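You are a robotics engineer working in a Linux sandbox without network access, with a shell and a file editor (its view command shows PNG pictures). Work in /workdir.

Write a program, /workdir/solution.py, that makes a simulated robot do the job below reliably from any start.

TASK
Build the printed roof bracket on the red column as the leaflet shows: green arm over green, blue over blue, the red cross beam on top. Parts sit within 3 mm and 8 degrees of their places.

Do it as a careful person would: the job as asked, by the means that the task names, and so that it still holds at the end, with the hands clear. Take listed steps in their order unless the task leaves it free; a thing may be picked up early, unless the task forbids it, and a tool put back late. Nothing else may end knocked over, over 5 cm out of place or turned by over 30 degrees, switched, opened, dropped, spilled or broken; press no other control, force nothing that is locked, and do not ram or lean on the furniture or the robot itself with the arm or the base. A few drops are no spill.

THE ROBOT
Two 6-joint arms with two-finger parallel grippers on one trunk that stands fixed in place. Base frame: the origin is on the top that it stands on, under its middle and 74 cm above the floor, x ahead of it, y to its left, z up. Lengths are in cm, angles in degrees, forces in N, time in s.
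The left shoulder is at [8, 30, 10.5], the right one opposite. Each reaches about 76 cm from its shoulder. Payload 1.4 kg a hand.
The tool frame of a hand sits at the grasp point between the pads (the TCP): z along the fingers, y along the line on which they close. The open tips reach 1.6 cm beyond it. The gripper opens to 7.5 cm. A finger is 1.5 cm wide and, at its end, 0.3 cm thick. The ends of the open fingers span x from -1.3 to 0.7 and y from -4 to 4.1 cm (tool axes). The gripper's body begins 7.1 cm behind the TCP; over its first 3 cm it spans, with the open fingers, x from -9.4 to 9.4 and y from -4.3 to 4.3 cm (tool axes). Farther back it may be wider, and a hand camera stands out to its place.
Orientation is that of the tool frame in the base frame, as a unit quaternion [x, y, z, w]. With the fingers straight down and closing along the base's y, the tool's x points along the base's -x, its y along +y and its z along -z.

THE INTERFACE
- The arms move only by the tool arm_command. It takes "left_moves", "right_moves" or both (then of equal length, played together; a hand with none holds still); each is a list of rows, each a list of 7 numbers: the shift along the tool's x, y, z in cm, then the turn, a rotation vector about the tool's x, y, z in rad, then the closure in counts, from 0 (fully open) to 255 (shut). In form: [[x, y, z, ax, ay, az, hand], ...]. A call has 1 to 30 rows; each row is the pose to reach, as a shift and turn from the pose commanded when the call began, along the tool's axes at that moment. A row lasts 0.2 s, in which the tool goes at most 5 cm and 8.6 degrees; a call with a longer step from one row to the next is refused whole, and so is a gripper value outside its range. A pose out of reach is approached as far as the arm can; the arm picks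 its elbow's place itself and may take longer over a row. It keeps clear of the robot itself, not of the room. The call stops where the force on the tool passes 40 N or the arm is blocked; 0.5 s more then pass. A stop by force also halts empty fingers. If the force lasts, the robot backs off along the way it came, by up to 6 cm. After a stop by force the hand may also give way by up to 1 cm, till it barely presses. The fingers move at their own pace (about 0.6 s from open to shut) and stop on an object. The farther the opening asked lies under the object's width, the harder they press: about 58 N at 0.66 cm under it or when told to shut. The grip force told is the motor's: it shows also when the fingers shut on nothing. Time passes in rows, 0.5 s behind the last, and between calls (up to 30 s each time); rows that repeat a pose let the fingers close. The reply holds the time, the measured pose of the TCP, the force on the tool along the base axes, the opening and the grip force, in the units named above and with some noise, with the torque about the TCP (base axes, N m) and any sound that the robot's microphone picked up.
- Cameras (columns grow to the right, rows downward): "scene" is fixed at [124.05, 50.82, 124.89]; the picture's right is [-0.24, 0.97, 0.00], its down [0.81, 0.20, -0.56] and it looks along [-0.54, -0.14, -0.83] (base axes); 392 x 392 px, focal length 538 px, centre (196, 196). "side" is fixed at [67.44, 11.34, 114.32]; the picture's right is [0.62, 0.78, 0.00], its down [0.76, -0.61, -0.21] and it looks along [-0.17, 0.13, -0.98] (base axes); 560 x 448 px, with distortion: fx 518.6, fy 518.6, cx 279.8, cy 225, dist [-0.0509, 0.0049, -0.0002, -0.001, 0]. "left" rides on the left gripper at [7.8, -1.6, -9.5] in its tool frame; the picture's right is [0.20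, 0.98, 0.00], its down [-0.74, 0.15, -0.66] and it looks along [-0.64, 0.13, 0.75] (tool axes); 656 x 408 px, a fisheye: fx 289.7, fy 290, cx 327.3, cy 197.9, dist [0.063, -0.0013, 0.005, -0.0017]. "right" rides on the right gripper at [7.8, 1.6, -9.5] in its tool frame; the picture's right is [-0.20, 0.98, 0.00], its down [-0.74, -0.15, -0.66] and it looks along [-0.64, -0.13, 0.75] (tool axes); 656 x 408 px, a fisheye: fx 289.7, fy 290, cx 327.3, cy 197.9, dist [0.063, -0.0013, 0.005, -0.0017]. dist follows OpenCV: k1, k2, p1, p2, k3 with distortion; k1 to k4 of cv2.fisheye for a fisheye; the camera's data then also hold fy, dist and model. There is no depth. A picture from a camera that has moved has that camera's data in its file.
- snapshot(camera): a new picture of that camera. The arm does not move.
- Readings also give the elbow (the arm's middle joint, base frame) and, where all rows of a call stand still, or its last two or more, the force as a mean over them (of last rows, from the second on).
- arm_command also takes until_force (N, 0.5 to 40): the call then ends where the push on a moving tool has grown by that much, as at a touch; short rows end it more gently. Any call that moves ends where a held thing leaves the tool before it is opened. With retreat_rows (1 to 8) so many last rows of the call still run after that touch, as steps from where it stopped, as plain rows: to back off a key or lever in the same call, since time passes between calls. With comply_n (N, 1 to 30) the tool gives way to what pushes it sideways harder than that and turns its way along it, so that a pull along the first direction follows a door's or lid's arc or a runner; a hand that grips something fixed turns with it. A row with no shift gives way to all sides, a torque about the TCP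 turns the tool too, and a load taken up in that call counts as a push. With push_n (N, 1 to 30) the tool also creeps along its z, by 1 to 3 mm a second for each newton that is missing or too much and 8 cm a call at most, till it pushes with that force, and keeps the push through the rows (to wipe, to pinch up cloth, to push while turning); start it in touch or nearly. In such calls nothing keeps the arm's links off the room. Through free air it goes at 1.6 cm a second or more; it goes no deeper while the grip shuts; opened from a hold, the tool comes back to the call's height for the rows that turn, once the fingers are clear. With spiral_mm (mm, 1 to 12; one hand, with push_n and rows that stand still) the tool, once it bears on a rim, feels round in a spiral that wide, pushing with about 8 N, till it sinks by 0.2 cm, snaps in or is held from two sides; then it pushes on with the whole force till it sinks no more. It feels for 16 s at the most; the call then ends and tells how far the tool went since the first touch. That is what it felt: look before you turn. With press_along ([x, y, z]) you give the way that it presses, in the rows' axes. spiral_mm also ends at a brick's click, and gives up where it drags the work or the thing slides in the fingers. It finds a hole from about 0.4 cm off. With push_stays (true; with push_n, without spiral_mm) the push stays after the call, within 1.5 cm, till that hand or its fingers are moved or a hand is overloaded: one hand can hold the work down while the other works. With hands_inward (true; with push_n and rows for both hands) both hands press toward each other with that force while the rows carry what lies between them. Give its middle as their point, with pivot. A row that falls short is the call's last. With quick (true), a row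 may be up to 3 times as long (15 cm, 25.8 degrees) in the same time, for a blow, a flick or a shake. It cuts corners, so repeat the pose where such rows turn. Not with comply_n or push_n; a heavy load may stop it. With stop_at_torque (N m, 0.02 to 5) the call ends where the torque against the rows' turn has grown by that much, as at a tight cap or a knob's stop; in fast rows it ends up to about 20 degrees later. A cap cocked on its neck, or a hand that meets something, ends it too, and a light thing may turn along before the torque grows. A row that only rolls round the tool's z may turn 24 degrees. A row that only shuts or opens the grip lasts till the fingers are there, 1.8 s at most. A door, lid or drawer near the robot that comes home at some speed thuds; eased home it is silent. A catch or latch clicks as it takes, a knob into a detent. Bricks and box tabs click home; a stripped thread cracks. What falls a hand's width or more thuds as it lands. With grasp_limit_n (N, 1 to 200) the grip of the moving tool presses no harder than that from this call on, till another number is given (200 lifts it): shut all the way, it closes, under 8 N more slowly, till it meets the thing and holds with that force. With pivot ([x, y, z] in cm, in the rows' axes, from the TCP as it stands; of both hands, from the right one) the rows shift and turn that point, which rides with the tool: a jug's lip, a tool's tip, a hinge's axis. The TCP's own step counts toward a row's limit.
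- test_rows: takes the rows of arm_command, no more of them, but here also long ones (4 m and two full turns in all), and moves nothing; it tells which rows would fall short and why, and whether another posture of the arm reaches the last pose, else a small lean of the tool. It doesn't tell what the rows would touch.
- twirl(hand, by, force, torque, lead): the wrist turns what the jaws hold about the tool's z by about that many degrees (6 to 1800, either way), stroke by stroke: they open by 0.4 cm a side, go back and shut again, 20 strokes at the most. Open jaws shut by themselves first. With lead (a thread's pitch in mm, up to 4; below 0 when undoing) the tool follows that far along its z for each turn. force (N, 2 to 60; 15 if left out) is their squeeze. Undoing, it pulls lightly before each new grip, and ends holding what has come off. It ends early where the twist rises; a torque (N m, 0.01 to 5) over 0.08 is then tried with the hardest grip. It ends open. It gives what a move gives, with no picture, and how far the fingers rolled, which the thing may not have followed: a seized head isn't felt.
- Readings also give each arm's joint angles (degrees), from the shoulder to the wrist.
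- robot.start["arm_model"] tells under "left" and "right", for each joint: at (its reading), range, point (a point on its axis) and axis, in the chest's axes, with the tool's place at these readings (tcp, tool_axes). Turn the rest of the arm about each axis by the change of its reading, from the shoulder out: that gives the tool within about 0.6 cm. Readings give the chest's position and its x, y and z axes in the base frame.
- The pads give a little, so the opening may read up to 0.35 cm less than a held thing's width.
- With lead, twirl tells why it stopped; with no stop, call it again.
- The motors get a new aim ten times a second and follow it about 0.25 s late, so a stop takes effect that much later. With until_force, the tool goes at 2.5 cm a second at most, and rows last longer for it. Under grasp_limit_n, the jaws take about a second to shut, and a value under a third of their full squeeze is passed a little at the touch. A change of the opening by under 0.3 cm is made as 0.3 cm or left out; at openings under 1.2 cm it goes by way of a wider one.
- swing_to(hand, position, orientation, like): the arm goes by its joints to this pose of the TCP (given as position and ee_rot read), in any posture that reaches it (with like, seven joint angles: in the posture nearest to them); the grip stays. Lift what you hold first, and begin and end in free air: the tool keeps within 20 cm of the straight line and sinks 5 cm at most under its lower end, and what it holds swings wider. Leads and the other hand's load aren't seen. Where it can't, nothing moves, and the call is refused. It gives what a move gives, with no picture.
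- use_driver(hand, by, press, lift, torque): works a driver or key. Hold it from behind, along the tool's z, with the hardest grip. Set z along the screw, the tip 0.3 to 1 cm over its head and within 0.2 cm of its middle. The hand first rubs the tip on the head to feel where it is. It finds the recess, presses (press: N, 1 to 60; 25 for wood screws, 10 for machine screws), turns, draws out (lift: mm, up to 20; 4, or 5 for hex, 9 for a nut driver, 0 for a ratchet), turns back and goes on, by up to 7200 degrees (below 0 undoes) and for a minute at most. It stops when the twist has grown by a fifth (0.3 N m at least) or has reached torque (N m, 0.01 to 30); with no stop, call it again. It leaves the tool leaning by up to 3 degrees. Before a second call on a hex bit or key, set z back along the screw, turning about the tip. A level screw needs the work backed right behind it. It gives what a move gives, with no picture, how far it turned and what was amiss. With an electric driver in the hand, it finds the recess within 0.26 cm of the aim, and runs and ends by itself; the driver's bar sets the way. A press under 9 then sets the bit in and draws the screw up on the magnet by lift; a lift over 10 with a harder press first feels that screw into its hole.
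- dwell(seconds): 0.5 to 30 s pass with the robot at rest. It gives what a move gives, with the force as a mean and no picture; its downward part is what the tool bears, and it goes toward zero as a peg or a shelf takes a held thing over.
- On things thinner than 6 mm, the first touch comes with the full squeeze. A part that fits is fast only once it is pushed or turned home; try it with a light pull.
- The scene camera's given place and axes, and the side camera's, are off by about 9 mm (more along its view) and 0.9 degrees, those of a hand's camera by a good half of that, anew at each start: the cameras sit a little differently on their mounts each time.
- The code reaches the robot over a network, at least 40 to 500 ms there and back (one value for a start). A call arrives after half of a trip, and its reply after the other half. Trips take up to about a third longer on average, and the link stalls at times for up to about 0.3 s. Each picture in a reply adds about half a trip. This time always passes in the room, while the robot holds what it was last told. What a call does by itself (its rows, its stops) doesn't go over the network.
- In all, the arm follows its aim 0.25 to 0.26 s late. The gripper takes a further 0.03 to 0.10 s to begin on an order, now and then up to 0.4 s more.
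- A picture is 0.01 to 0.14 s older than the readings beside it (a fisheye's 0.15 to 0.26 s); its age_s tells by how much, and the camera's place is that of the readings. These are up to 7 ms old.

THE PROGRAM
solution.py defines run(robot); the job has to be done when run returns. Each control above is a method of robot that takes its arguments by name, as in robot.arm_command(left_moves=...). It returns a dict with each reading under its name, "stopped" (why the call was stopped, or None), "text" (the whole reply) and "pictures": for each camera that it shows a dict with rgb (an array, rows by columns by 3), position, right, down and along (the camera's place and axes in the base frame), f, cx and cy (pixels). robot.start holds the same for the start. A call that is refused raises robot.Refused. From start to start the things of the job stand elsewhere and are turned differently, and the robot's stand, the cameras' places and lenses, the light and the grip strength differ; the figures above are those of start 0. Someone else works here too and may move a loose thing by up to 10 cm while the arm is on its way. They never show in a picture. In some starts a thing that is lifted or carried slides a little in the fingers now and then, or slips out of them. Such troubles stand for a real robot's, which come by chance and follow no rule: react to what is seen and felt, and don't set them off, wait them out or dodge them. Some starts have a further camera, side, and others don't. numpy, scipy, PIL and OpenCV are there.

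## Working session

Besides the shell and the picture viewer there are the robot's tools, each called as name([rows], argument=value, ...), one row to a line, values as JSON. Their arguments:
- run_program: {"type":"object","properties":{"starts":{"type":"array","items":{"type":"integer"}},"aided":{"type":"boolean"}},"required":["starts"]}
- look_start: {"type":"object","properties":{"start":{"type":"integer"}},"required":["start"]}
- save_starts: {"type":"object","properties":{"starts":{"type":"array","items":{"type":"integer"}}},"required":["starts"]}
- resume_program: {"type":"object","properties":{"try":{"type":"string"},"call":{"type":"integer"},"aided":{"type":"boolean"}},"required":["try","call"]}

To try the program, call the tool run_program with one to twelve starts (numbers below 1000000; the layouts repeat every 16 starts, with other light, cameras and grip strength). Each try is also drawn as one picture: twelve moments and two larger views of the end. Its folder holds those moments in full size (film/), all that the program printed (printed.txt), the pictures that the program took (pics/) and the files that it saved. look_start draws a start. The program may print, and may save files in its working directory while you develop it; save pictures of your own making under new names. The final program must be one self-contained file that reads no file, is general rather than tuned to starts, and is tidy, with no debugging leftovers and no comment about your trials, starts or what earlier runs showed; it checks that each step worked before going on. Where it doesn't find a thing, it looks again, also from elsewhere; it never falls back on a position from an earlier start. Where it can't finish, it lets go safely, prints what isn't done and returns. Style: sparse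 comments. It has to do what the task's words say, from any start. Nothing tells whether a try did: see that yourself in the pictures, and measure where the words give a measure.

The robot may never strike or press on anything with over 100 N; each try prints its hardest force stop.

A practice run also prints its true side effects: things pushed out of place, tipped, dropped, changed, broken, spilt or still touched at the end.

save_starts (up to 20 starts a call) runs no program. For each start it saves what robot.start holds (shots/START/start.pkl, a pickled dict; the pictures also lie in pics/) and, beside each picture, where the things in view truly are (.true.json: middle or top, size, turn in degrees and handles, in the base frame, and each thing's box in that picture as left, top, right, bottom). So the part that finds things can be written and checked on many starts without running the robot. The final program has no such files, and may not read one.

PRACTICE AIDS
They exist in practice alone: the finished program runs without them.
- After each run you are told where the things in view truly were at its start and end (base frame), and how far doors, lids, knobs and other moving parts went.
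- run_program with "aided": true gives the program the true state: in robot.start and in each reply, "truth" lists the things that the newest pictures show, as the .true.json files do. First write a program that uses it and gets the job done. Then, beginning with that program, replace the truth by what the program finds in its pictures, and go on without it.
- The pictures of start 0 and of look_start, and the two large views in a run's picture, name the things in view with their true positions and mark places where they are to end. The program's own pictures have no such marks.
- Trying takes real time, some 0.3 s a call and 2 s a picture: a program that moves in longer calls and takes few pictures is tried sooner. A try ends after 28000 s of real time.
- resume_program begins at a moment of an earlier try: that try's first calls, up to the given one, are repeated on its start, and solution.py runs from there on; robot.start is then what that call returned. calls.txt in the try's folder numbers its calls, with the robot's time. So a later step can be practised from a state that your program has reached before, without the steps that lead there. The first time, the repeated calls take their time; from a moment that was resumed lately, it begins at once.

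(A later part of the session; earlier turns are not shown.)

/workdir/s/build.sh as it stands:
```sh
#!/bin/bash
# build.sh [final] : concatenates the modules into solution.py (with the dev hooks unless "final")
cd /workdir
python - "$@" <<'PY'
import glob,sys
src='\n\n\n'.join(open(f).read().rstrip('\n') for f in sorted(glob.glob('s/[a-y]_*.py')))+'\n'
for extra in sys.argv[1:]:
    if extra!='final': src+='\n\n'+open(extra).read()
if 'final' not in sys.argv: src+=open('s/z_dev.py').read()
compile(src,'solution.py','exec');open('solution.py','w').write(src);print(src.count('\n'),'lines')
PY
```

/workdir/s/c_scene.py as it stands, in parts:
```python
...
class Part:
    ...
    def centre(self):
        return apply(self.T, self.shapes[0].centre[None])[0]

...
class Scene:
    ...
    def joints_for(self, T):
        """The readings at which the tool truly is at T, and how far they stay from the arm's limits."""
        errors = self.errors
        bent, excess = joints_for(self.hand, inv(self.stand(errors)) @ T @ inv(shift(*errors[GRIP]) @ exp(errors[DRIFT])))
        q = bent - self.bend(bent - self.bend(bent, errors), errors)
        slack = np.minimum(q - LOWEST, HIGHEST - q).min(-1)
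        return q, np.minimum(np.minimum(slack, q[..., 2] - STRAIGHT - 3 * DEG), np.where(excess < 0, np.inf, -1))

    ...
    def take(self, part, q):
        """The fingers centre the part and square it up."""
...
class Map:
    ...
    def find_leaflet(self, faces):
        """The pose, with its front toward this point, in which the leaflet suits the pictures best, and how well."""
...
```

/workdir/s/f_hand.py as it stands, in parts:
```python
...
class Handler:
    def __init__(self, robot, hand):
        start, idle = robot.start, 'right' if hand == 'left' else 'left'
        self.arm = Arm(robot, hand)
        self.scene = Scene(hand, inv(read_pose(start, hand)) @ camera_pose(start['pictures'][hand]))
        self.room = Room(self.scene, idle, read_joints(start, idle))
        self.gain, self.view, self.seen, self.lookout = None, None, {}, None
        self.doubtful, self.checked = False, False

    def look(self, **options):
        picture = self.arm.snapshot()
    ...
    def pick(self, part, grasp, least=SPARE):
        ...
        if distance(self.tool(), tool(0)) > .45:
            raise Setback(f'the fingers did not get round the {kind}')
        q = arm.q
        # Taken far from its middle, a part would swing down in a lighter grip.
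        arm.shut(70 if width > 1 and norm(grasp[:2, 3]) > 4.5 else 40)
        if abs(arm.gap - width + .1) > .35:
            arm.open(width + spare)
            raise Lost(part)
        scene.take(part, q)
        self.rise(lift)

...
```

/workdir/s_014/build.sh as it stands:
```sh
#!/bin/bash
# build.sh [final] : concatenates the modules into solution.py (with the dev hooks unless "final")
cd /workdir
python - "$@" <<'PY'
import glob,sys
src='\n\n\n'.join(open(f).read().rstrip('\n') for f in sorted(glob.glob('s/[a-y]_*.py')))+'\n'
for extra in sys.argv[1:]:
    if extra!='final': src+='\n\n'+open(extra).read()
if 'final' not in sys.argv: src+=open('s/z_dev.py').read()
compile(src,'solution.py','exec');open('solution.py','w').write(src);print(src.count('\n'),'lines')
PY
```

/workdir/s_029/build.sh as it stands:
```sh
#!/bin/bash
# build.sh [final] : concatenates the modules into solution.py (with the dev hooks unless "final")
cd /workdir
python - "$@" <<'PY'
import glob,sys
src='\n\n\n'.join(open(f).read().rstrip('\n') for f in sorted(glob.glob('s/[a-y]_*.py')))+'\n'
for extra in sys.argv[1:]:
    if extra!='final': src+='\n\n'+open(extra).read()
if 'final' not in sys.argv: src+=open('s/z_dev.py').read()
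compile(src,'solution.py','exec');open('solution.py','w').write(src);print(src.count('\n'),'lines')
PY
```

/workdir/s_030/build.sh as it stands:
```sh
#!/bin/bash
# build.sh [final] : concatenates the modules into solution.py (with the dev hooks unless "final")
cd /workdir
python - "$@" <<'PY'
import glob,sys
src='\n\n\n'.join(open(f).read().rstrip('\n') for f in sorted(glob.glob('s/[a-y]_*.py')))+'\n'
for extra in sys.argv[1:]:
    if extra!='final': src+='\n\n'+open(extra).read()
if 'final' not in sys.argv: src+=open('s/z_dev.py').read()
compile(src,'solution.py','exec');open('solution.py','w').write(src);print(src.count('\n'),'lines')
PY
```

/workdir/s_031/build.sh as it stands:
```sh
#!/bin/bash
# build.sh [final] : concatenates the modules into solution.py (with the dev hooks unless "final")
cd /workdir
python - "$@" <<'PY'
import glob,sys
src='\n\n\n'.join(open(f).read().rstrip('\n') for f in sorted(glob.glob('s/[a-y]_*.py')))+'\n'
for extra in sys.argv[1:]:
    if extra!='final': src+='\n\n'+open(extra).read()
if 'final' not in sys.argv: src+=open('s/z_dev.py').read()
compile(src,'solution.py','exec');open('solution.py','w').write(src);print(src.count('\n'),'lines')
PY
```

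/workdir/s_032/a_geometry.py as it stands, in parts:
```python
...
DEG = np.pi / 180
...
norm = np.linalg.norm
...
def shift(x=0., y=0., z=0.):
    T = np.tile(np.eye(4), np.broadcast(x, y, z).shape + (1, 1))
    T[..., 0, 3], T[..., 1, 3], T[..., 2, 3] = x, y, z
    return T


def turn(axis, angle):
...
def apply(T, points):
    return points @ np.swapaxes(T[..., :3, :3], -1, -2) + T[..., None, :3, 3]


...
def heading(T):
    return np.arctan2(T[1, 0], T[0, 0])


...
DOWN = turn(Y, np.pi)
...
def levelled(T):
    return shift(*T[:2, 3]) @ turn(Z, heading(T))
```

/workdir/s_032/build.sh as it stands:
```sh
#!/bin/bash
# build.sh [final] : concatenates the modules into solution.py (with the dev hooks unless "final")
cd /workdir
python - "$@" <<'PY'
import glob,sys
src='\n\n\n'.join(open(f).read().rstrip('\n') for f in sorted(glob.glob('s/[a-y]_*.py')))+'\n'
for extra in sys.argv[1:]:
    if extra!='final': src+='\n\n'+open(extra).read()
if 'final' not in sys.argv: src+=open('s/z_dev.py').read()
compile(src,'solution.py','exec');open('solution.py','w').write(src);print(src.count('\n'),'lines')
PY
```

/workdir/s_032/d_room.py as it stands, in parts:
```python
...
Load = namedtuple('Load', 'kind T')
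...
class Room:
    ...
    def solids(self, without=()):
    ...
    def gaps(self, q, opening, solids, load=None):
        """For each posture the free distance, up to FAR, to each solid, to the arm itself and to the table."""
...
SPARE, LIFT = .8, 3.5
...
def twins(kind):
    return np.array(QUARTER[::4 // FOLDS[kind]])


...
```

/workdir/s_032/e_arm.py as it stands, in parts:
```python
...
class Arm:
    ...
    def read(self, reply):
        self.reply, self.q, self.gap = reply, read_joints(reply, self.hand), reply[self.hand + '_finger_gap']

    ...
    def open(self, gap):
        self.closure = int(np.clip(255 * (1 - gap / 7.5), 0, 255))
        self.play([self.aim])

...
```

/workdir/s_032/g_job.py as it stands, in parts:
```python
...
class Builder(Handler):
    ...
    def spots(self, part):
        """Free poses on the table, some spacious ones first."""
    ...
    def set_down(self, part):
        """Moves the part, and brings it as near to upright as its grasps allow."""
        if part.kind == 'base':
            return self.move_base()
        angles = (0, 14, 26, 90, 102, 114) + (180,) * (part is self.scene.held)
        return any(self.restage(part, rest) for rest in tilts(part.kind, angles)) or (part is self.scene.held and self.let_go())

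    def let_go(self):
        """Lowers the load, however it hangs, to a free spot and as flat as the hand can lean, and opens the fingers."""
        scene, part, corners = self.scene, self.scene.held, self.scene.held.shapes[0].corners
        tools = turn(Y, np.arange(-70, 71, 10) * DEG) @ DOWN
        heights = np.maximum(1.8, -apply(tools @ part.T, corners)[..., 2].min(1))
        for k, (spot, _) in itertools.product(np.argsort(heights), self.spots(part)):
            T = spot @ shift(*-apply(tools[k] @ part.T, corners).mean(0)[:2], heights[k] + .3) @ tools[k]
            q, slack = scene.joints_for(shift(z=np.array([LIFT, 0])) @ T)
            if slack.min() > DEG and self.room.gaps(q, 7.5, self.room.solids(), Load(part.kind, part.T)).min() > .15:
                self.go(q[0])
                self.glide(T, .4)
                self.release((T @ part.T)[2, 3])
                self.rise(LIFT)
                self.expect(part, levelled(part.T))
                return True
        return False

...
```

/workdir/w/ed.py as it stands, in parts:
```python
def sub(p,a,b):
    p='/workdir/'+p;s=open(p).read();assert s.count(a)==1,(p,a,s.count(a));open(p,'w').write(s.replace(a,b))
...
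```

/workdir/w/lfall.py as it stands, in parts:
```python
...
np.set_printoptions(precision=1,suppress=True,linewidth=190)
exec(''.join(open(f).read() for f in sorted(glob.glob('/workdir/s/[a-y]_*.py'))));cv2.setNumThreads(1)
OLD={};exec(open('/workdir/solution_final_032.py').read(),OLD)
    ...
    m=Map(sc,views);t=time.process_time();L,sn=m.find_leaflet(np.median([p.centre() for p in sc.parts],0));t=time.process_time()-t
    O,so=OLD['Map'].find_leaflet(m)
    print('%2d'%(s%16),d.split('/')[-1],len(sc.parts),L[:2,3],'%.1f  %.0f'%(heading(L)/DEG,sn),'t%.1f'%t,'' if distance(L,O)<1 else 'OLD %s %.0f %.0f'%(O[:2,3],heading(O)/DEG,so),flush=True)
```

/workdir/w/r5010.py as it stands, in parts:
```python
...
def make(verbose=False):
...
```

```bash
cd /workdir/w && cat > e_e.py <<'EOF'
from ed import *
sub(F,'''        self.doubtful, self.checked = False, False

    def look''','''        self.doubtful, self.checked, self.taken_from = False, False, None

    def look''')
sub(F,'''        scene.take(part, q)
''','''        self.taken_from = levelled(part.T)
        scene.take(part, q)
''')
sub(G,'''        """Lowers the load, however it hangs, to a free spot and as flat as the hand can lean, and opens the fingers."""''',
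'''        """Lowers the load, as flat as the hand can lean, to a free spot or where it came from, and opens the fingers."""''')
sub(G,'np.arange(-70, 71, 10) * DEG) @ DOWN','np.arange(-70, 71, 5) * DEG) @ DOWN')
sub(G,'''        for k, (spot, _) in itertools.product(np.argsort(heights), self.spots(part)):
''','''        spots = [spot for spot, _ in self.spots(part)] + list(self.taken_from @ twins(part.kind))
        for k, spot in itertools.product(np.argsort(heights), spots):
''')
EOF
python e_e.py; sed -n 300,312p ../s/a_geometry.py; sed -i 's/L,s=sc.table.find_leaflet()/L,s=sc.table.find_leaflet(np.median([p.centre() for p in sc.parts],0))/' r5010.py
cat > t5010.py <<'EOF'
from r5010 import *
for wrong in (0,1):
    b,look=make();sc=b.scene;look('071',1.65)
    if wrong: sc.leaflet=shift(72.73,75.93)@turn(Z,145.5*DEG)
    b.arm.in_step=True
    def play(aims,**k): a=b.arm;a.aim=a.q=np.array(aims[-1]);a.gap=7.5*(1-a.closure/255) if a.closure<255 else 1.65
    b.arm.play=play;b.arm.closure=255;b.lookout=namedtuple('L','gone')(lambda *a:[])
    def lk(**k): b.seen={p:(1,99) for p in sc.parts}
    b.look=lk;X_=sc.held;t=time.time()
    print('wrong leaflet' if wrong else 'right leaflet',len(list(b.spots(X_))),b.set_down(X_),X_.T[:3,3],heading(X_.T)/DEG,'t%.1f'%(time.time()-t)) if not setattr(b,'taken_from',levelled(b.origin)) else 0
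EOF
python t5010.py
python - <<'EOF'
s=open('lfall.py').read()
s=s.replace("exec(''.join(open(f).read() for f in sorted(glob.glob('/workdir/s/[a-y]_*.py'))))","AVOID=None;exec(''.join(open(f).read() for f in sorted(glob.glob('/workdir/s/[a-y]_*.py'))).replace('                trials.append((shift(*offsets','                if AVOID is not None: total*=norm(T[:3,3]+offsets[:,0]-AVOID,axis=1)>25\\n                trials.append((shift(*offsets'))")
s=s.replace("O,so=OLD['Map'].find_leaflet(m)","AVOID=L[:3,3];O,so=m.find_leaflet(np.median([p.centre() for p in sc.parts],0));AVOID=None")
open('lfmargin.py','w').write(s.replace('OLD %s','rival %s'))
EOF
(python lfmargin.py 0 031 032 033 > o1.txt 2>&1 &  python lfmargin.py 1 031 032 033 > o2.txt 2>&1; wait); sort -n o1.txt o2.txt
```

```text
def tilts(kind, angles):
    """Poses of a part on the table, tilted by each of the angles (in degrees) in each way that differs."""
    shape = SHAPES[kind][0]
    poses = [turn(axis, angle * DEG) @ shift(*-shape.centre) for angle in angles for axis in (X, Y)
             if (axis == X or (kind == 'block' and angle % 180)) and (kind != 'cross beam' or angle < 20)]
    return [shift(z=-apply(T, shape.corners)[:, 2].min()) @ T for T in poses]


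def levelled(T):
    return shift(*T[:2, 3]) @ turn(Z, heading(T))
right leaflet 74 True [57.06 51.51  0.  ] 4.617061989773437 t0.9
wrong leaflet 0 False [-5.63 -0.01  8.14] -179.53858241589265 t0.7
 0 031_start112 15 [32.5 53.8] 45.5  87 t2.5 rival [48.7 72.9] 52 43
 0 032_start5008 15 [31.8 53.8] 45.0  82 t2.7 rival [50.2 73.6] 49 44
 1 031_start113 15 [33.  47.5] 41.5  69 t2.6 rival [52.7 65.1] 44 38
 1 032_start5009 15 [33.  47.7] 41.5  69 t2.9 rival [52.7 65.1] 44 38
 2 031_start114 15 [35.7 55.2] 51.0  70 t2.5 rival [51.  75.5] 55 42
 2 032_start5010 15 [35.1 55.2] 49.5  64 t2.6 rival [49.3 77.2] 76 39
 2 033_start5010 15 [34.7 55. ] 48.5  67 t2.9 rival [51.  75.4] 54 40
 3 031_start115 15 [ 49.1 -17.8] -43.5  99 t2.3 rival [ 72. -32.] -6 45
 3 032_start5011 15 [ 49.3 -18. ] -42.5  97 t2.8 rival [ 69.8 -32.5] -8 43
 4 031_start116 15 [33.2 56.2] 51.0  83 t2.5 rival [49. 76.] 53 44
 4 032_start5012 15 [33.3 56. ] 50.0  79 t2.7 rival [48.9 75.8] 54 42
 5 031_start117 15 [33.8 49.7] 44.5  69 t2.7 rival [50.5 69.7] 68 41
 5 032_start5013 15 [34.  49.8] 45.0  71 t2.9 rival [50.7 70. ] 68 40
 6 031_start118 15 [33.2 54.5] 51.0  82 t2.7 rival [48.5 75. ] 55 42
 7 031_start119 15 [37.7 56.4] 44.5  79 t2.5 rival [54.3 77.5] 70 41
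 8 031_start120 15 [34.2 46. ] 46.0  78 t2.6 rival [50.3 68.2] 63 39
 9 031_start121 14 [36.3 48. ] 50.0  78 t2.6 rival [53.  69.5] 55 39
10 031_start122 15 [ 55.2 -19.7] -49.5  96 t2.4 rival [ 84.7 -39. ] -18 45
11 031_start123 14 [ 43.  -10.5] -46.5  96 t2.5 rival [ 67.3 -25.7] -1 37
12 032_start124 15 [30.6 49.3] 40.5  85 t2.6 rival [48.7 71.8] 74 41
13 032_start125 15 [ 64.  -32.5] -48.5  84 t2.6 rival [ 83.1 -48.9] -15 39
13 032_start5021 15 [ 64.  -32.5] -48.5  85 t2.4 rival [59.9 -7.6] -128 42
14 032_start126 15 [37.3 46.2] 44.5  81 t2.5 rival [54. 67.] 62 41
14 032_start5022 14 [37.9 46.6] 45.0  80 t2.9 rival [53.7 66.9] 61 40
15 032_start127 15 [34.5 47.2] 43.5  81 t2.7 rival [53.  64.3] 44 38
```

```bash
cd /workdir/w && cat > t5010b.py <<'EOF'
from r5010 import *
b,look=make();sc=b.scene;look('071',1.65);right=sc.leaflet
part=sc.held;corners=part.shapes[0].corners
tools = turn(Y, np.arange(-70, 71, 5) * DEG) @ DOWN
heights = np.maximum(1.8, -apply(tools @ part.T, corners)[..., 2].min(1));print(heights)
for L in (right,shift(72.73,75.93)@turn(Z,145.5*DEG)):
  sc.leaflet=L
  for k in np.argsort(heights)[:2]:
    for spot in levelled(b.origin)@twins(part.kind):
        T = spot @ shift(*-apply(tools[k] @ part.T, corners).mean(0)[:2], heights[k] + .3) @ tools[k]
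        q, slack = sc.joints_for(shift(z=np.array([LIFT, 0])) @ T)
        print(k,slack/DEG,b.room.gaps(q, 7.5, b.room.solids(), Load(part.kind, part.T)).min(0)[-4:],(T@part.T)[:3,3])
EOF
python t5010b.py
```

```text
[ 1.94  1.91  1.86  1.8   1.8   1.85  3.64  5.39  7.1   8.76 10.35 11.87 13.29 14.62 15.83 16.92 17.88 18.71 19.39 19.93 20.31 20.55 20.62 20.56 20.49 20.26 19.88 19.35 18.67]
4 [66.09 66.04] [3.   2.88 3.   0.27] [60.21 52.59  1.18]
4 [-57.3 -57.3] [ 3.    3.    3.   -0.53] [60.13 52.66  1.18]
4 [-57.3 -57.3] [ 3.   -1.58  3.   -3.57] [60.06 52.57  1.18]
4 [-57.3 -57.3] [ 3.   -1.89  3.   -2.94] [60.14 52.5   1.18]
3 [63.85 63.02] [ 3.    2.62  3.   -0.77] [60.3  52.59  2.05]
3 [-57.3 -57.3] [ 3.    3.    3.   -1.52] [60.12 52.74  2.05]
3 [-57.3 -57.3] [ 3.   -2.85  2.27 -4.19] [59.97 52.57  2.05]
3 [-57.3 -57.3] [ 3.   -2.2   3.   -3.73] [60.15 52.42  2.05]
4 [66.09 66.04] [ 3.   -1.77  3.    0.27] [60.21 52.59  1.18]
4 [-57.3 -57.3] [ 3.    0.35  3.   -0.53] [60.13 52.66  1.18]
4 [-57.3 -57.3] [ 3.    3.    3.   -3.57] [60.06 52.57  1.18]
4 [-57.3 -57.3] [ 3.    2.22  3.   -2.94] [60.14 52.5   1.18]
3 [63.85 63.02] [ 3.   -1.58  3.   -0.77] [60.3  52.59  2.05]
3 [-57.3 -57.3] [ 3.    0.78  3.   -1.52] [60.12 52.74  2.05]
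3 [-57.3 -57.3] [ 3.    3.    2.27 -4.19] [59.97 52.57  2.05]
3 [-57.3 -57.3] [ 3.    2.14  3.   -3.73] [60.15 52.42  2.05]
```

```bash
cd /workdir && bash s/build.sh && cp -r s s_034 && df -h . | tail -1
```

```text
2627 lines
/dev/vda        252G  6.8G   75G   9% /
```

run_program(starts=[7008,7009,7010,7012,7013,7014,7015,7016,7017,7018,7020,7023], aided=true)

```text
start 7008: the program ran to its end; ended at 1635 s after 866 calls; force stops 0; side effects: none; picture: runs/034_start7008/film.png
truly, at the start (base frame, cm): column base middle [45.7, 35.3, 4.1], turned 47.0 degrees; cap block middle [27.4, -5.2, 1.5], turned -67.0 degrees; short green arm middle [42.2, 10.0, 1.6], turned 160.0 degrees; short blue arm middle [55.7, 22.5, 1.6], turned 134.0 degrees; bearing block middle [22.0, 7.1, 1.1], turned -74.0 degrees; bearing block middle [34.0, 7.7, 1.1], turned -26.0 degrees; bearing block middle [47.1, 21.4, 1.1], turned -22.0 degrees; bearing block middle [30.7, 33.3, 1.1], turned -31.0 degrees; long green arm middle [19.4, 22.6, 1.6], turned 25.0 degrees; long blue arm middle [32.1, 19.0, 1.6], turned 59.0 degrees; bearing block middle [57.2, 27.9, 1.1], turned -170.0 degrees; bearing block middle [33.8, 44.2, 1.1], turned 157.0 degrees; bearing block middle [74.4, 36.8, 1.1], turned 119.0 degrees; bearing block middle [71.3, 32.4, 1.1], turned 58.0 degrees; cross beam middle [61.1, 51.3, 1.0], turned 85.0 degrees; leaflet middle [27.0, 60.3, 13.3], turned 46.0 degrees
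truly, at the end (base frame, cm): column base middle [45.7, 35.3, 4.1], turned 47.0 degrees; cap block middle [45.7, 35.3, 8.7], turned -43.0 degrees; short green arm middle [45.6, 35.2, 10.6], turned -133.0 degrees; short blue arm middle [45.7, 35.2, 10.6], turned -43.0 degrees; bearing block middle [39.1, 41.3, 16.0], turned 137.0 degrees; bearing block middle [51.6, 41.6, 16.0], turned 47.0 degrees; bearing block middle [49.2, 31.9, 12.5], turned -43.0 degrees; bearing block middle [42.1, 38.5, 12.5], turned -43.0 degrees; long green arm middle [45.6, 35.2, 14.1], turned 47.0 degrees; long blue arm middle [45.6, 35.2, 14.1], turned -43.0 degrees; bearing block middle [42.4, 31.7, 12.5], turned -133.0 degrees; bearing block middle [48.9, 38.8, 12.5], turned -133.0 degrees; bearing block middle [39.5, 28.7, 16.0], turned -133.0 degrees; bearing block middle [52.0, 29.2, 16.0], turned 137.0 degrees; cross beam middle [45.6, 35.2, 17.2], turned 137.0 degrees; leaflet middle [27.0, 60.3, 13.3], turned 46.0 degrees
no room for the fingers at the block
the short blue arm does not go in
the short blue arm does not go in
the short blue arm does not go in
the bracket stands
calls 866 looks 174 sim 1635 cpu 206 real 2235

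start 7009: the program ran to its end; ended at 1040 s after 670 calls; force stops 0; side effects: none; picture: runs/034_start7009/film.png
truly, at the start (base frame, cm): column base middle [44.8, 28.0, 4.1], turned 48.0 degrees; cap block middle [21.2, -3.0, 1.5], turned 172.0 degrees; short green arm middle [36.7, 10.6, 1.6], turned -144.0 degrees; short blue arm middle [44.3, 5.4, 1.6], turned 24.0 degrees; bearing block middle [31.5, 0.6, 1.1], turned -105.0 degrees; bearing block middle [58.6, 10.9, 1.1], turned 137.0 degrees; bearing block middle [50.8, 2.0, 1.1], turned -176.0 degrees; bearing block middle [37.6, 41.2, 1.1], turned -94.0 degrees; long green arm middle [26.9, 14.7, 1.6], turned -132.0 degrees; long blue arm middle [25.9, 27.7, 1.6], turned 46.0 degrees; bearing block middle [57.5, 19.7, 1.1], turned 138.0 degrees; bearing block middle [63.6, 21.2, 1.1], turned -38.0 degrees; bearing block middle [50.3, 13.2, 1.1], turned 141.0 degrees; bearing block middle [75.0, 29.9, 1.1], turned -57.0 degrees; cross beam middle [61.5, 46.6, 1.0], turned 95.0 degrees; leaflet middle [27.1, 54.7, 13.3], turned 41.0 degrees
truly, at the end (base frame, cm): column base middle [44.8, 28.0, 4.1], turned 48.0 degrees; cap block middle [44.8, 27.9, 8.7], turned -132.0 degrees; short green arm middle [44.9, 28.0, 10.6], turned -132.0 degrees; short blue arm middle [44.8, 28.0, 10.6], turned -42.0 degrees; bearing block middle [41.7, 24.4, 12.5], turned 48.0 degrees; bearing block middle [39.0, 21.5, 16.0], turned -132.0 degrees; bearing block middle [38.4, 33.9, 16.0], turned 138.0 degrees; bearing block middle [48.4, 24.8, 12.5], turned 138.0 degrees; long green arm middle [44.9, 28.0, 14.1], turned 48.0 degrees; long blue arm middle [44.9, 28.0, 14.1], turned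 -42.0 degrees; bearing block middle [41.3, 31.2, 12.5], turned -42.0 degrees; bearing block middle [48.1, 31.5, 12.5], turned 48.0 degrees; bearing block middle [51.4, 22.1, 16.0], turned 138.0 degrees; bearing block middle [50.8, 34.5, 16.0], turned -132.0 degrees; cross beam middle [44.9, 28.0, 17.2], turned 48.0 degrees; leaflet middle [27.1, 54.7, 13.3], turned 41.0 degrees
the bracket stands
calls 670 looks 134 sim 1040 cpu 117 real 1432

start 7010: the program ran to its end; ended at 1303 s after 799 calls; force stops 0; side effects: none; picture: runs/034_start7010/film.png
truly, at the start (base frame, cm): column base middle [45.7, 33.9, 4.1], turned 45.0 degrees; cap block middle [17.4, 6.4, 1.5], turned 159.0 degrees; short green arm middle [35.1, 19.3, 1.6], turned 27.0 degrees; short blue arm middle [44.9, 12.8, 1.6], turned 22.0 degrees; bearing block middle [29.0, 6.8, 1.1], turned -37.0 degrees; bearing block middle [52.8, 22.3, 1.1], turned 56.0 degrees; bearing block middle [34.2, 3.3, 1.1], turned -78.0 degrees; bearing block middle [20.7, -2.8, 1.1], turned -121.0 degrees; long green arm middle [25.7, 29.1, 1.6], turned -128.0 degrees; long blue arm middle [29.7, 22.6, 1.6], turned 45.0 degrees; bearing block middle [65.2, 27.3, 1.1], turned -15.0 degrees; bearing block middle [80.3, 44.2, 1.1], turned -65.0 degrees; bearing block middle [73.2, 38.7, 1.1], turned 30.0 degrees; bearing block middle [74.6, 56.1, 1.1], turned 130.0 degrees; cross beam middle [59.9, 52.3, 1.0], turned 93.0 degrees; leaflet middle [28.1, 61.1, 13.3], turned 51.0 degrees
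truly, at the end (base frame, cm): column base middle [45.7, 33.9, 4.1], turned 45.0 degrees; cap block middle [45.7, 33.9, 8.7], turned -44.0 degrees; short green arm middle [45.7, 33.9, 10.6], turned 45.0 degrees; short blue arm middle [45.7, 33.9, 10.6], turned -45.0 degrees; bearing block middle [52.0, 40.2, 16.0], turned 45.0 degrees; bearing block middle [49.1, 30.6, 12.5], turned -45.0 degrees; bearing block middle [52.0, 27.7, 16.0], turned -45.0 degrees; bearing block middle [42.3, 37.3, 12.5], turned -45.0 degrees; long green arm middle [45.8, 33.9, 14.1], turned -135.0 degrees; long blue arm middle [45.7, 33.9, 14.1], turned -45.0 degrees; bearing block middle [49.1, 37.3, 12.5], turned -135.0 degrees; bearing block middle [39.6, 27.7, 16.0], turned 45.0 degrees; bearing block middle [42.4, 30.5, 12.5], turned 45.0 degrees; bearing block middle [39.5, 40.1, 16.0], turned -45.0 degrees; cross beam middle [45.7, 33.9, 17.2], turned 135.0 degrees; leaflet middle [28.1, 61.1, 13.3], turned 51.0 degrees
the block does not show where it was
stopped in row 6 (left hand): the held thing left the tool; the commanded pose is now the measured one
the long blue arm slipped out of the fingers
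the bracket stands
calls 799 looks 175 sim 1303 cpu 189 real 1807

start 7012: the program ran to its end; ended at 1373 s after 817 calls; force stops 0; side effects: none; picture: runs/034_start7012/film.png
truly, at the start (base frame, cm): column base middle [45.1, 35.8, 4.1], turned 43.0 degrees; cap block middle [25.7, 10.1, 1.5], turned 120.0 degrees; short green arm middle [56.0, 19.0, 1.6], turned -100.0 degrees; short blue arm middle [41.7, 18.6, 1.6], turned 15.0 degrees; bearing block middle [30.3, 3.8, 1.1], turned -95.0 degrees; bearing block middle [27.3, -5.3, 1.1], turned 106.0 degrees; bearing block middle [38.3, 27.2, 1.1], turned -38.0 degrees; bearing block middle [47.1, 10.9, 1.1], turned -141.0 degrees; long green arm middle [26.3, 35.8, 1.6], turned 53.0 degrees; long blue arm middle [25.7, 20.3, 1.6], turned 40.0 degrees; bearing block middle [75.3, 41.8, 1.1], turned -130.0 degrees; bearing block middle [56.1, 29.7, 1.1], turned -28.0 degrees; bearing block middle [68.3, 30.8, 1.1], turned -147.0 degrees; bearing block middle [75.3, 52.5, 1.1], turned 164.0 degrees; cross beam middle [60.7, 53.3, 1.0], turned 94.0 degrees; leaflet middle [27.7, 62.0, 13.3], turned 50.0 degrees
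truly, at the end (base frame, cm): column base middle [45.1, 35.8, 4.1], turned 43.0 degrees; cap block middle [45.2, 35.8, 8.7], turned 132.0 degrees; short green arm middle [45.1, 35.8, 10.6], turned -137.0 degrees; short blue arm middle [45.2, 35.8, 10.6], turned -47.0 degrees; bearing block middle [51.1, 29.5, 16.0], turned -47.0 degrees; bearing block middle [39.1, 42.4, 16.0], turned 133.0 degrees; bearing block middle [41.9, 39.4, 12.5], turned 133.0 degrees; bearing block middle [48.4, 32.3, 12.5], turned 133.0 degrees; long green arm middle [45.1, 35.9, 14.1], turned 43.0 degrees; long blue arm middle [45.1, 35.9, 14.1], turned -47.0 degrees; bearing block middle [51.6, 41.9, 16.0], turned -137.0 degrees; bearing block middle [48.6, 39.1, 12.5], turned -137.0 degrees; bearing block middle [38.7, 29.9, 16.0], turned -137.0 degrees; bearing block middle [41.6, 32.6, 12.5], turned -137.0 degrees; cross beam middle [45.1, 35.9, 17.2], turned 43.0 degrees; leaflet middle [27.7, 62.0, 13.3], turned 50.0 degrees
the cross beam does not show where it was
the fingers did not get round the cross beam
the bracket stands
calls 817 looks 168 sim 1373 cpu 186 real 1912

start 7013: the program ran to its end; ended at 1190 s after 768 calls; force stops 0; side effects: none; picture: runs/034_start7013/film.png
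truly, at the start (base frame, cm): column base middle [45.6, 34.1, 4.1], turned 46.0 degrees; cap block middle [26.8, 6.7, 1.5], turned 153.0 degrees; short green arm middle [21.0, 29.0, 1.6], turned -145.0 degrees; short blue arm middle [19.9, -2.7, 1.6], turned 20.0 degrees; bearing block middle [46.0, 14.6, 1.1], turned 81.0 degrees; bearing block middle [34.7, 38.4, 1.1], turned 43.0 degrees; bearing block middle [41.1, 20.2, 1.1], turned 59.0 degrees; bearing block middle [53.0, 22.3, 1.1], turned -65.0 degrees; long green arm middle [25.5, 26.0, 1.6], turned 48.0 degrees; long blue arm middle [27.4, 21.0, 1.6], turned 43.0 degrees; bearing block middle [43.1, 9.2, 1.1], turned 163.0 degrees; bearing block middle [80.6, 43.2, 1.1], turned 7.0 degrees; bearing block middle [76.0, 36.1, 1.1], turned -161.0 degrees; bearing block middle [72.4, 29.8, 1.1], turned 81.0 degrees; cross beam middle [59.4, 51.6, 1.0], turned 90.0 degrees; leaflet middle [27.5, 56.7, 13.3], turned 45.0 degrees
truly, at the end (base frame, cm): column base middle [45.6, 34.1, 4.1], turned 46.0 degrees; cap block middle [45.7, 34.1, 8.7], turned -44.0 degrees; short green arm middle [45.7, 34.0, 10.6], turned -134.0 degrees; short blue arm middle [45.7, 34.0, 10.6], turned 136.0 degrees; bearing block middle [42.2, 37.3, 12.5], turned -44.0 degrees; bearing block middle [39.3, 40.1, 16.0], turned 136.0 degrees; bearing block middle [49.0, 37.5, 12.5], turned 46.0 degrees; bearing block middle [42.4, 30.6, 12.5], turned 46.0 degrees; long green arm middle [45.6, 34.0, 14.1], turned 46.0 degrees; long blue arm middle [45.6, 34.0, 14.1], turned -44.0 degrees; bearing block middle [51.7, 40.3, 16.0], turned -134.0 degrees; bearing block middle [39.5, 27.6, 16.0], turned -134.0 degrees; bearing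 block middle [49.1, 30.7, 12.5], turned -44.0 degrees; bearing block middle [52.0, 27.9, 16.0], turned -44.0 degrees; cross beam middle [45.6, 34.0, 17.2], turned 46.0 degrees; leaflet middle [27.5, 56.7, 13.3], turned 45.0 degrees
the cross beam cannot be put there as it is held
the bracket stands
calls 768 looks 158 sim 1190 cpu 162 real 1707

start 7014: the program ran to its end; ended at 1230 s after 669 calls; force stops 0; side effects: none; picture: runs/034_start7014/film.png
truly, at the start (base frame, cm): column base middle [44.9, 39.4, 4.1], turned 23.0 degrees; cap block middle [18.8, -0.9, 1.5], turned 164.0 degrees; short green arm middle [33.1, 17.9, 1.6], turned 36.0 degrees; short blue arm middle [34.0, 10.4, 1.6], turned -142.0 degrees; bearing block middle [43.9, 12.4, 1.1], turned 46.0 degrees; bearing block middle [62.3, 22.1, 1.1], turned 17.0 degrees; bearing block middle [51.0, 19.9, 1.1], turned -152.0 degrees; bearing block middle [33.6, 31.6, 1.1], turned 60.0 degrees; long green arm middle [16.4, 24.0, 1.6], turned -145.0 degrees; long blue arm middle [26.8, 19.2, 1.6], turned 40.0 degrees; bearing block middle [63.4, 31.6, 1.1], turned 39.0 degrees; bearing block middle [64.0, 41.0, 1.1], turned 103.0 degrees; bearing block middle [70.9, 34.2, 1.1], turned 105.0 degrees; bearing block middle [54.5, 29.1, 1.1], turned 177.0 degrees; cross beam middle [71.9, 61.2, 1.0], turned 27.0 degrees; leaflet middle [26.5, 60.6, 13.3], turned 51.0 degrees
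truly, at the end (base frame, cm): column base middle [44.9, 39.4, 4.1], turned 23.0 degrees; cap block middle [44.9, 39.4, 8.7], turned -66.0 degrees; short green arm middle [44.9, 39.4, 10.6], turned 23.0 degrees; short blue arm middle [44.9, 39.3, 10.6], turned 114.0 degrees; bearing block middle [36.8, 35.9, 16.0], turned 23.0 degrees; bearing block middle [53.0, 42.9, 16.0], turned 23.0 degrees; bearing block middle [48.4, 31.3, 16.0], turned -67.0 degrees; bearing block middle [41.3, 47.5, 16.0], turned 114.0 degrees; long green arm middle [44.9, 39.4, 14.1], turned -156.0 degrees; long blue arm middle [44.9, 39.4, 14.1], turned -66.0 degrees; bearing block middle [46.8, 34.9, 12.5], turned -67.0 degrees; bearing block middle [49.2, 41.3, 12.5], turned -157.0 degrees; bearing block middle [40.4, 37.4, 12.5], turned 23.0 degrees; bearing block middle [43.0, 43.7, 12.5], turned 113.0 degrees; cross beam middle [44.8, 39.3, 17.2], turned 24.0 degrees; leaflet middle [26.5, 60.6, 13.3], turned 51.0 degrees
the bracket stands
calls 669 looks 131 sim 1230 cpu 105 real 1544

start 7015: the program ran to its end; ended at 1134 s after 629 calls; force stops 0; side effects: none; picture: runs/034_start7015/film.png
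truly, at the start (base frame, cm): column base middle [48.7, 39.4, 4.1], turned 46.0 degrees; cap block middle [27.4, -3.7, 1.5], turned 159.0 degrees; short green arm middle [46.1, 5.8, 1.6], turned 31.0 degrees; short blue arm middle [38.9, 10.9, 1.6], turned 76.0 degrees; bearing block middle [54.7, 19.6, 1.1], turned -46.0 degrees; bearing block middle [28.1, 14.8, 1.1], turned 60.0 degrees; bearing block middle [33.4, 38.1, 1.1], turned -135.0 degrees; bearing block middle [32.2, 18.8, 1.1], turned -54.0 degrees; long green arm middle [25.8, 26.5, 1.6], turned 45.0 degrees; long blue arm middle [28.4, 23.4, 1.6], turned 43.0 degrees; bearing block middle [61.4, 21.7, 1.1], turned -55.0 degrees; bearing block middle [49.8, 17.7, 1.1], turned 44.0 degrees; bearing block middle [61.5, 30.9, 1.1], turned -153.0 degrees; bearing block middle [74.9, 36.1, 1.1], turned -6.0 degrees; cross beam middle [65.8, 56.3, 1.0], turned 21.0 degrees; leaflet middle [31.1, 62.5, 13.3], turned 45.0 degrees
truly, at the end (base frame, cm): column base middle [48.7, 39.4, 4.1], turned 46.0 degrees; cap block middle [48.7, 39.4, 8.7], turned -43.0 degrees; short green arm middle [48.7, 39.4, 10.6], turned 46.0 degrees; short blue arm middle [48.7, 39.4, 10.6], turned 136.0 degrees; bearing block middle [55.0, 33.4, 16.0], turned -44.0 degrees; bearing block middle [45.3, 35.9, 12.5], turned 46.0 degrees; bearing block middle [42.6, 33.1, 16.0], turned -134.0 degrees; bearing block middle [52.0, 42.9, 12.5], turned 46.0 degrees; long green arm middle [48.7, 39.5, 14.1], turned 46.0 degrees; long blue arm middle [48.6, 39.5, 14.1], turned -44.0 degrees; bearing block middle [54.8, 45.8, 16.0], turned 46.0 degrees; bearing block middle [42.3, 45.6, 16.0], turned -44.0 degrees; bearing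 block middle [45.2, 42.7, 12.5], turned 136.0 degrees; bearing block middle [52.1, 36.1, 12.5], turned 136.0 degrees; cross beam middle [48.6, 39.4, 17.2], turned 46.0 degrees
the bracket stands
calls 629 looks 136 sim 1134 cpu 128 real 1532

start 7016: the program ran to its end; ended at 1158 s after 641 calls; force stops 0; side effects: none; picture: runs/034_start7016/film.png
truly, at the start (base frame, cm): column base middle [45.3, 28.1, 4.1], turned 40.0 degrees; cap block middle [17.8, 0.7, 1.5], turned -75.0 degrees; short green arm middle [29.8, -8.1, 1.6], turned 120.0 degrees; short blue arm middle [40.5, 6.4, 1.6], turned 47.0 degrees; bearing block middle [30.8, 25.0, 1.1], turned 73.0 degrees; bearing block middle [34.4, -2.4, 1.1], turned 96.0 degrees; bearing block middle [44.8, 2.0, 1.1], turned 88.0 degrees; bearing block middle [34.7, 7.4, 1.1], turned -115.0 degrees; long green arm middle [16.4, 17.8, 1.6], turned 69.0 degrees; long blue arm middle [31.7, 14.2, 1.6], turned 45.0 degrees; bearing block middle [49.6, 13.2, 1.1], turned -144.0 degrees; bearing block middle [74.3, 36.3, 1.1], turned 124.0 degrees; bearing block middle [55.0, 11.2, 1.1], turned 31.0 degrees; bearing block middle [64.5, 23.8, 1.1], turned 97.0 degrees; cross beam middle [61.9, 49.9, 1.0], turned 48.0 degrees; leaflet middle [28.2, 52.8, 13.3], turned 47.0 degrees
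truly, at the end (base frame, cm): column base middle [45.3, 28.1, 4.1], turned 40.0 degrees; cap block middle [45.3, 28.1, 8.7], turned 40.0 degrees; short green arm middle [45.3, 28.2, 10.6], turned -140.0 degrees; short blue arm middle [45.3, 28.1, 10.6], turned 130.0 degrees; bearing block middle [49.0, 31.2, 12.5], turned -140.0 degrees; bearing block middle [52.1, 33.8, 16.0], turned 40.0 degrees; bearing block middle [39.7, 34.8, 16.0], turned 130.0 degrees; bearing block middle [42.2, 31.8, 12.5], turned 130.0 degrees; long green arm middle [45.3, 28.1, 14.1], turned -140.0 degrees; long blue arm middle [45.4, 28.1, 14.1], turned -50.0 degrees; bearing block middle [41.7, 25.1, 12.5], turned -140.0 degrees; bearing block middle [48.4, 24.5, 12.5], turned 130.0 degrees; bearing block middle [38.6, 22.4, 16.0], turned 40.0 degrees; bearing block middle [51.0, 21.3, 16.0], turned 130.0 degrees; cross beam middle [45.3, 28.1, 17.2], turned 40.0 degrees; leaflet middle [28.2, 52.8, 13.3], turned 47.0 degrees
the bracket stands
calls 641 looks 132 sim 1157 cpu 150 real 1561

start 7017: the program ran to its end; ended at 1509 s after 839 calls; force stops 0; side effects: none; picture: runs/034_start7017/film.png
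truly, at the start (base frame, cm): column base middle [48.1, 30.7, 4.1], turned 40.0 degrees; cap block middle [15.2, 6.0, 1.5], turned 108.0 degrees; short green arm middle [28.8, 31.0, 1.6], turned -130.0 degrees; short blue arm middle [16.2, 22.0, 1.6], turned -147.0 degrees; bearing block middle [50.5, 5.6, 1.1], turned -130.0 degrees; bearing block middle [26.7, -3.6, 1.1], turned -51.0 degrees; bearing block middle [43.9, -1.5, 1.1], turned -61.0 degrees; bearing block middle [37.4, -3.1, 1.1], turned -180.0 degrees; long green arm middle [25.8, 19.4, 1.6], turned 45.0 degrees; long blue arm middle [32.1, 9.8, 1.6], turned -171.0 degrees; bearing block middle [55.2, 19.6, 1.1], turned 9.0 degrees; bearing block middle [43.0, 15.8, 1.1], turned -132.0 degrees; bearing block middle [69.9, 25.9, 1.1], turned -162.0 degrees; bearing block middle [81.0, 38.5, 1.1], turned -174.0 degrees; cross beam middle [63.4, 50.3, 1.0], turned -28.0 degrees; leaflet middle [28.6, 54.3, 13.3], turned 50.0 degrees
truly, at the end (base frame, cm): column base middle [48.1, 30.7, 4.1], turned 40.0 degrees; cap block middle [48.1, 30.7, 8.7], turned -139.0 degrees; short green arm middle [48.1, 30.7, 10.6], turned -138.0 degrees; short blue arm middle [48.1, 30.7, 10.6], turned 132.0 degrees; bearing block middle [53.9, 24.3, 16.0], turned -50.0 degrees; bearing block middle [44.5, 27.5, 12.5], turned 42.0 degrees; bearing block middle [54.7, 36.7, 16.1], turned 42.0 degrees; bearing block middle [42.3, 37.4, 16.0], turned 132.0 degrees; long green arm middle [48.1, 30.8, 14.1], turned 42.0 degrees; long blue arm middle [48.1, 30.8, 14.1], turned 132.0 degrees; bearing block middle [51.7, 33.9, 12.5], turned 42.0 degrees; bearing block middle [51.3, 27.2, 12.5], turned 132.0 degrees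; bearing block middle [44.9, 34.3, 12.5], turned 132.0 degrees; bearing block middle [41.6, 25.0, 16.0], turned -139.0 degrees; cross beam middle [61.8, 55.8, 1.0], turned -3.0 degrees; leaflet middle [28.6, 54.3, 13.3], turned 50.0 degrees
the long blue arm does not show where it was
no way to bring a cross beam to its place
no way to bring a cross beam to its place
no way to bring a cross beam to its place
no way to bring a cross beam to its place
no way to bring a cross beam to its place
no way to bring a cross beam to its place
no way to bring a cross beam to its place
no way to bring a cross beam to its place
no way to bring a cross beam to its place
no way to bring a cross beam to its place
no way to bring a cross beam to its place
no way to bring a cross beam to its place
no way to bring a cross beam to its place
no way to bring a cross beam to its place
no way to bring a cross beam to its place
no way to bring a cross beam to its place
no way to bring a cross beam to its place
no way to bring a cross beam to its place
no way to bring a cross beam to its place
no way to bring a cross beam to its place
no way to bring a cross beam to its place
no way to bring a cross beam to its place
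no way to bring a cross beam to its place
no way to bring a cross beam to its place
no way to bring a cross beam to its place
giving up: too many setbacks
not built in: cross beam
calls 839 looks 179 sim 1509 cpu 317 real 2138

start 7018: the program ran to its end; ended at 1151 s after 638 calls; force stops 0; side effects: none; picture: runs/034_start7018/film.png
truly, at the start (base frame, cm): column base middle [47.6, -33.8, 4.1], turned -142.0 degrees; cap block middle [2.0, -15.3, 1.5], turned 150.0 degrees; short green arm middle [29.3, -41.5, 1.6], turned -35.0 degrees; short blue arm middle [24.9, -31.7, 1.6], turned 35.0 degrees; bearing block middle [23.3, -46.5, 1.1], turned -150.0 degrees; bearing block middle [33.7, -37.8, 1.1], turned 4.0 degrees; bearing block middle [52.5, -48.8, 1.1], turned 173.0 degrees; bearing block middle [33.6, -59.6, 1.1], turned 34.0 degrees; long green arm middle [34.4, -13.4, 1.6], turned -36.0 degrees; long blue arm middle [18.1, -14.2, 1.6], turned -73.0 degrees; bearing block middle [15.1, -33.4, 1.1], turned 36.0 degrees; bearing block middle [41.2, -52.4, 1.1], turned 10.0 degrees; bearing block middle [33.0, -51.9, 1.1], turned 168.0 degrees; bearing block middle [43.4, -66.2, 1.1], turned -102.0 degrees; cross beam middle [66.2, -63.1, 1.0], turned 68.0 degrees
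truly, at the end (base frame, cm): column base middle [47.6, -33.8, 4.1], turned -142.0 degrees; cap block middle [47.6, -33.9, 8.7], turned 128.0 degrees; short green arm middle [47.6, -33.9, 10.6], turned 38.0 degrees; short blue arm middle [47.6, -33.8, 10.6], turned -52.0 degrees; bearing block middle [32.1, -32.5, 1.1], turned 83.0 degrees; bearing block middle [28.5, -45.1, 1.5], turned 49.0 degrees; bearing block middle [52.5, -48.8, 1.1], turned 173.0 degrees; bearing block middle [33.6, -59.6, 1.1], turned 34.0 degrees; long green arm middle [34.4, -13.4, 1.6], turned -36.0 degrees; long blue arm middle [18.1, -14.2, 1.6], turned -73.0 degrees; bearing block middle [15.1, -33.4, 1.1], turned 36.0 degrees; bearing block middle [41.2, -52.4, 1.1], turned 10.0 degrees; bearing block middle [33.0, -51.9, 1.1], turned 168.0 degrees; bearing block middle [51.3, -30.9, 12.5], turned 38.0 degrees; cross beam middle [66.2, -63.1, 1.0], turned 68.0 degrees
the fingers did not get round the short green arm
the short green arm cannot be put there as it is held
the fingers did not get round the short green arm
the short green arm does not go in
the fingers did not get round the block
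the block cannot be put there as it is held
the fingers did not get round the block
the block cannot be put there as it is held
the block does not show where it was
the fingers did not get round the block
the fingers did not get round the block
the fingers did not get round the block
the fingers did not get round the block
the fingers did not get round the block
the fingers did not get round the block
the fingers did not get round the block
the fingers did not get round the block
the fingers did not get round the block
the fingers did not get round the block
the fingers did not get round the block
the fingers did not get round the block
the fingers did not get round the block
the fingers did not get round the block
the fingers did not get round the block
the fingers did not get round the block
the fingers did not get round the block
the fingers did not get round the block
the fingers did not get round the block
the fingers did not get round the block
the fingers did not get round the block
the fingers did not get round the block
the fingers did not get round the block
the fingers did not get round the block
the fingers did not get round the block
the fingers did not get round the block
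the fingers did not get round the block
the fingers did not get round the block
the fingers did not get round the block
the fingers did not get round the block
the fingers did not get round the block
the fingers did not get round the block
the fingers did not get round the block
the fingers did not get round the block
the fingers did not get round the block
the fingers did not get round the block
the fingers did not get round the block
the fingers did not get round the block
the fingers did not get round the block
the fingers did not get round the block
giving up: too many setbacks
not built in: block, block, block, long green arm, long blue arm, block, block, block, block, cross beam
calls 638 looks 163 sim 1151 cpu 213 real 1407

start 7020: the program ran to its end; ended at 1190 s after 668 calls; force stops 0; side effects: none; picture: runs/034_start7020/film.png
truly, at the start (base frame, cm): column base middle [46.8, 33.9, 4.1], turned 40.0 degrees; cap block middle [24.8, 5.9, 1.5], turned 131.0 degrees; short green arm middle [30.5, -5.2, 1.6], turned 15.0 degrees; short blue arm middle [34.1, 15.8, 1.6], turned -134.0 degrees; bearing block middle [45.3, 9.7, 1.1], turned 162.0 degrees; bearing block middle [39.8, 6.6, 1.1], turned 60.0 degrees; bearing block middle [51.2, 12.0, 1.1], turned 166.0 degrees; bearing block middle [56.5, 17.4, 1.1], turned -17.0 degrees; long green arm middle [20.7, 25.5, 1.6], turned 66.0 degrees; long blue arm middle [30.9, 21.3, 1.6], turned 47.0 degrees; bearing block middle [43.9, 18.3, 1.1], turned 125.0 degrees; bearing block middle [62.7, 27.9, 1.1], turned -170.0 degrees; bearing block middle [50.4, 18.9, 1.1], turned 40.0 degrees; bearing block middle [72.4, 35.7, 1.1], turned -42.0 degrees; cross beam middle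 [59.4, 51.6, 1.0], turned 90.0 degrees; leaflet middle [24.8, 55.9, 13.3], turned 41.0 degrees
truly, at the end (base frame, cm): column base middle [46.8, 33.9, 4.1], turned 40.0 degrees; cap block middle [46.8, 33.9, 8.7], turned 130.0 degrees; short green arm middle [46.8, 33.9, 10.6], turned 39.0 degrees; short blue arm middle [46.8, 33.9, 10.6], turned 129.0 degrees; bearing block middle [52.4, 27.2, 16.0], turned -50.0 degrees; bearing block middle [50.5, 37.0, 12.5], turned -141.0 degrees; bearing block middle [41.3, 40.8, 16.0], turned 129.0 degrees; bearing block middle [40.1, 28.4, 16.0], turned 40.0 degrees; long green arm middle [46.8, 34.0, 14.1], turned 39.0 degrees; long blue arm middle [46.8, 34.0, 14.1], turned -51.0 degrees; bearing block middle [43.1, 30.9, 12.5], turned -141.0 degrees; bearing block middle [49.9, 30.2, 12.5], turned 129.0 degrees; bearing block middle [53.6, 39.6, 16.0], turned 39.0 degrees; bearing block middle [43.8, 37.6, 12.5], turned -51.0 degrees; cross beam middle [46.8, 34.0, 17.2], turned 130.0 degrees; leaflet middle [24.8, 55.9, 13.3], turned 41.0 degrees
the bracket stands
calls 668 looks 133 sim 1190 cpu 129 real 1558

start 7023: the program ran to its end; ended at 990 s after 664 calls; force stops 0; side effects: none; picture: runs/034_start7023/film.png
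truly, at the start (base frame, cm): column base middle [49.2, 29.6, 4.1], turned 38.0 degrees; cap block middle [24.5, 13.6, 1.5], turned -30.0 degrees; short green arm middle [34.1, -8.9, 1.6], turned -105.0 degrees; short blue arm middle [19.9, 3.1, 1.6], turned 172.0 degrees; bearing block middle [45.3, 2.9, 1.1], turned 39.0 degrees; bearing block middle [42.1, 8.7, 1.1], turned -38.0 degrees; bearing block middle [50.0, 7.7, 1.1], turned 151.0 degrees; bearing block middle [46.6, 13.6, 1.1], turned -173.0 degrees; long green arm middle [22.4, 27.5, 1.6], turned -125.0 degrees; long blue arm middle [37.3, 12.1, 1.6], turned -130.0 degrees; bearing block middle [42.7, 45.3, 1.1], turned -132.0 degrees; bearing block middle [67.3, 25.9, 1.1], turned -50.0 degrees; bearing block middle [64.3, 21.2, 1.1], turned -103.0 degrees; bearing block middle [71.3, 29.7, 1.1], turned -103.0 degrees; cross beam middle [67.4, 53.4, 1.0], turned -79.0 degrees; leaflet middle [28.2, 54.1, 13.3], turned 44.0 degrees
truly, at the end (base frame, cm): column base middle [49.2, 29.6, 4.1], turned 38.0 degrees; cap block middle [49.1, 29.6, 8.7], turned 129.0 degrees; short green arm middle [49.2, 29.7, 10.6], turned 38.0 degrees; short blue arm middle [49.2, 29.6, 10.6], turned 128.0 degrees; bearing block middle [52.9, 32.6, 12.5], turned 38.0 degrees; bearing block middle [52.1, 25.8, 12.5], turned -51.0 degrees; bearing block middle [43.7, 36.5, 16.0], turned 128.0 degrees; bearing block middle [54.6, 22.7, 16.0], turned 128.0 degrees; long green arm middle [49.2, 29.6, 14.1], turned -142.0 degrees; long blue arm middle [49.2, 29.6, 14.1], turned 128.0 degrees; bearing block middle [42.3, 24.2, 16.0], turned -142.0 degrees; bearing block middle [56.1, 35.0, 16.0], turned -142.0 degrees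; bearing block middle [45.4, 26.6, 12.5], turned 39.0 degrees; bearing block middle [46.2, 33.4, 12.5], turned 129.0 degrees; cross beam middle [49.1, 29.6, 17.2], turned -52.0 degrees; leaflet middle [28.2, 54.1, 13.3], turned 44.0 degrees
the block does not show where it was
the bracket stands
calls 664 looks 129 sim 990 cpu 135 real 1421
```

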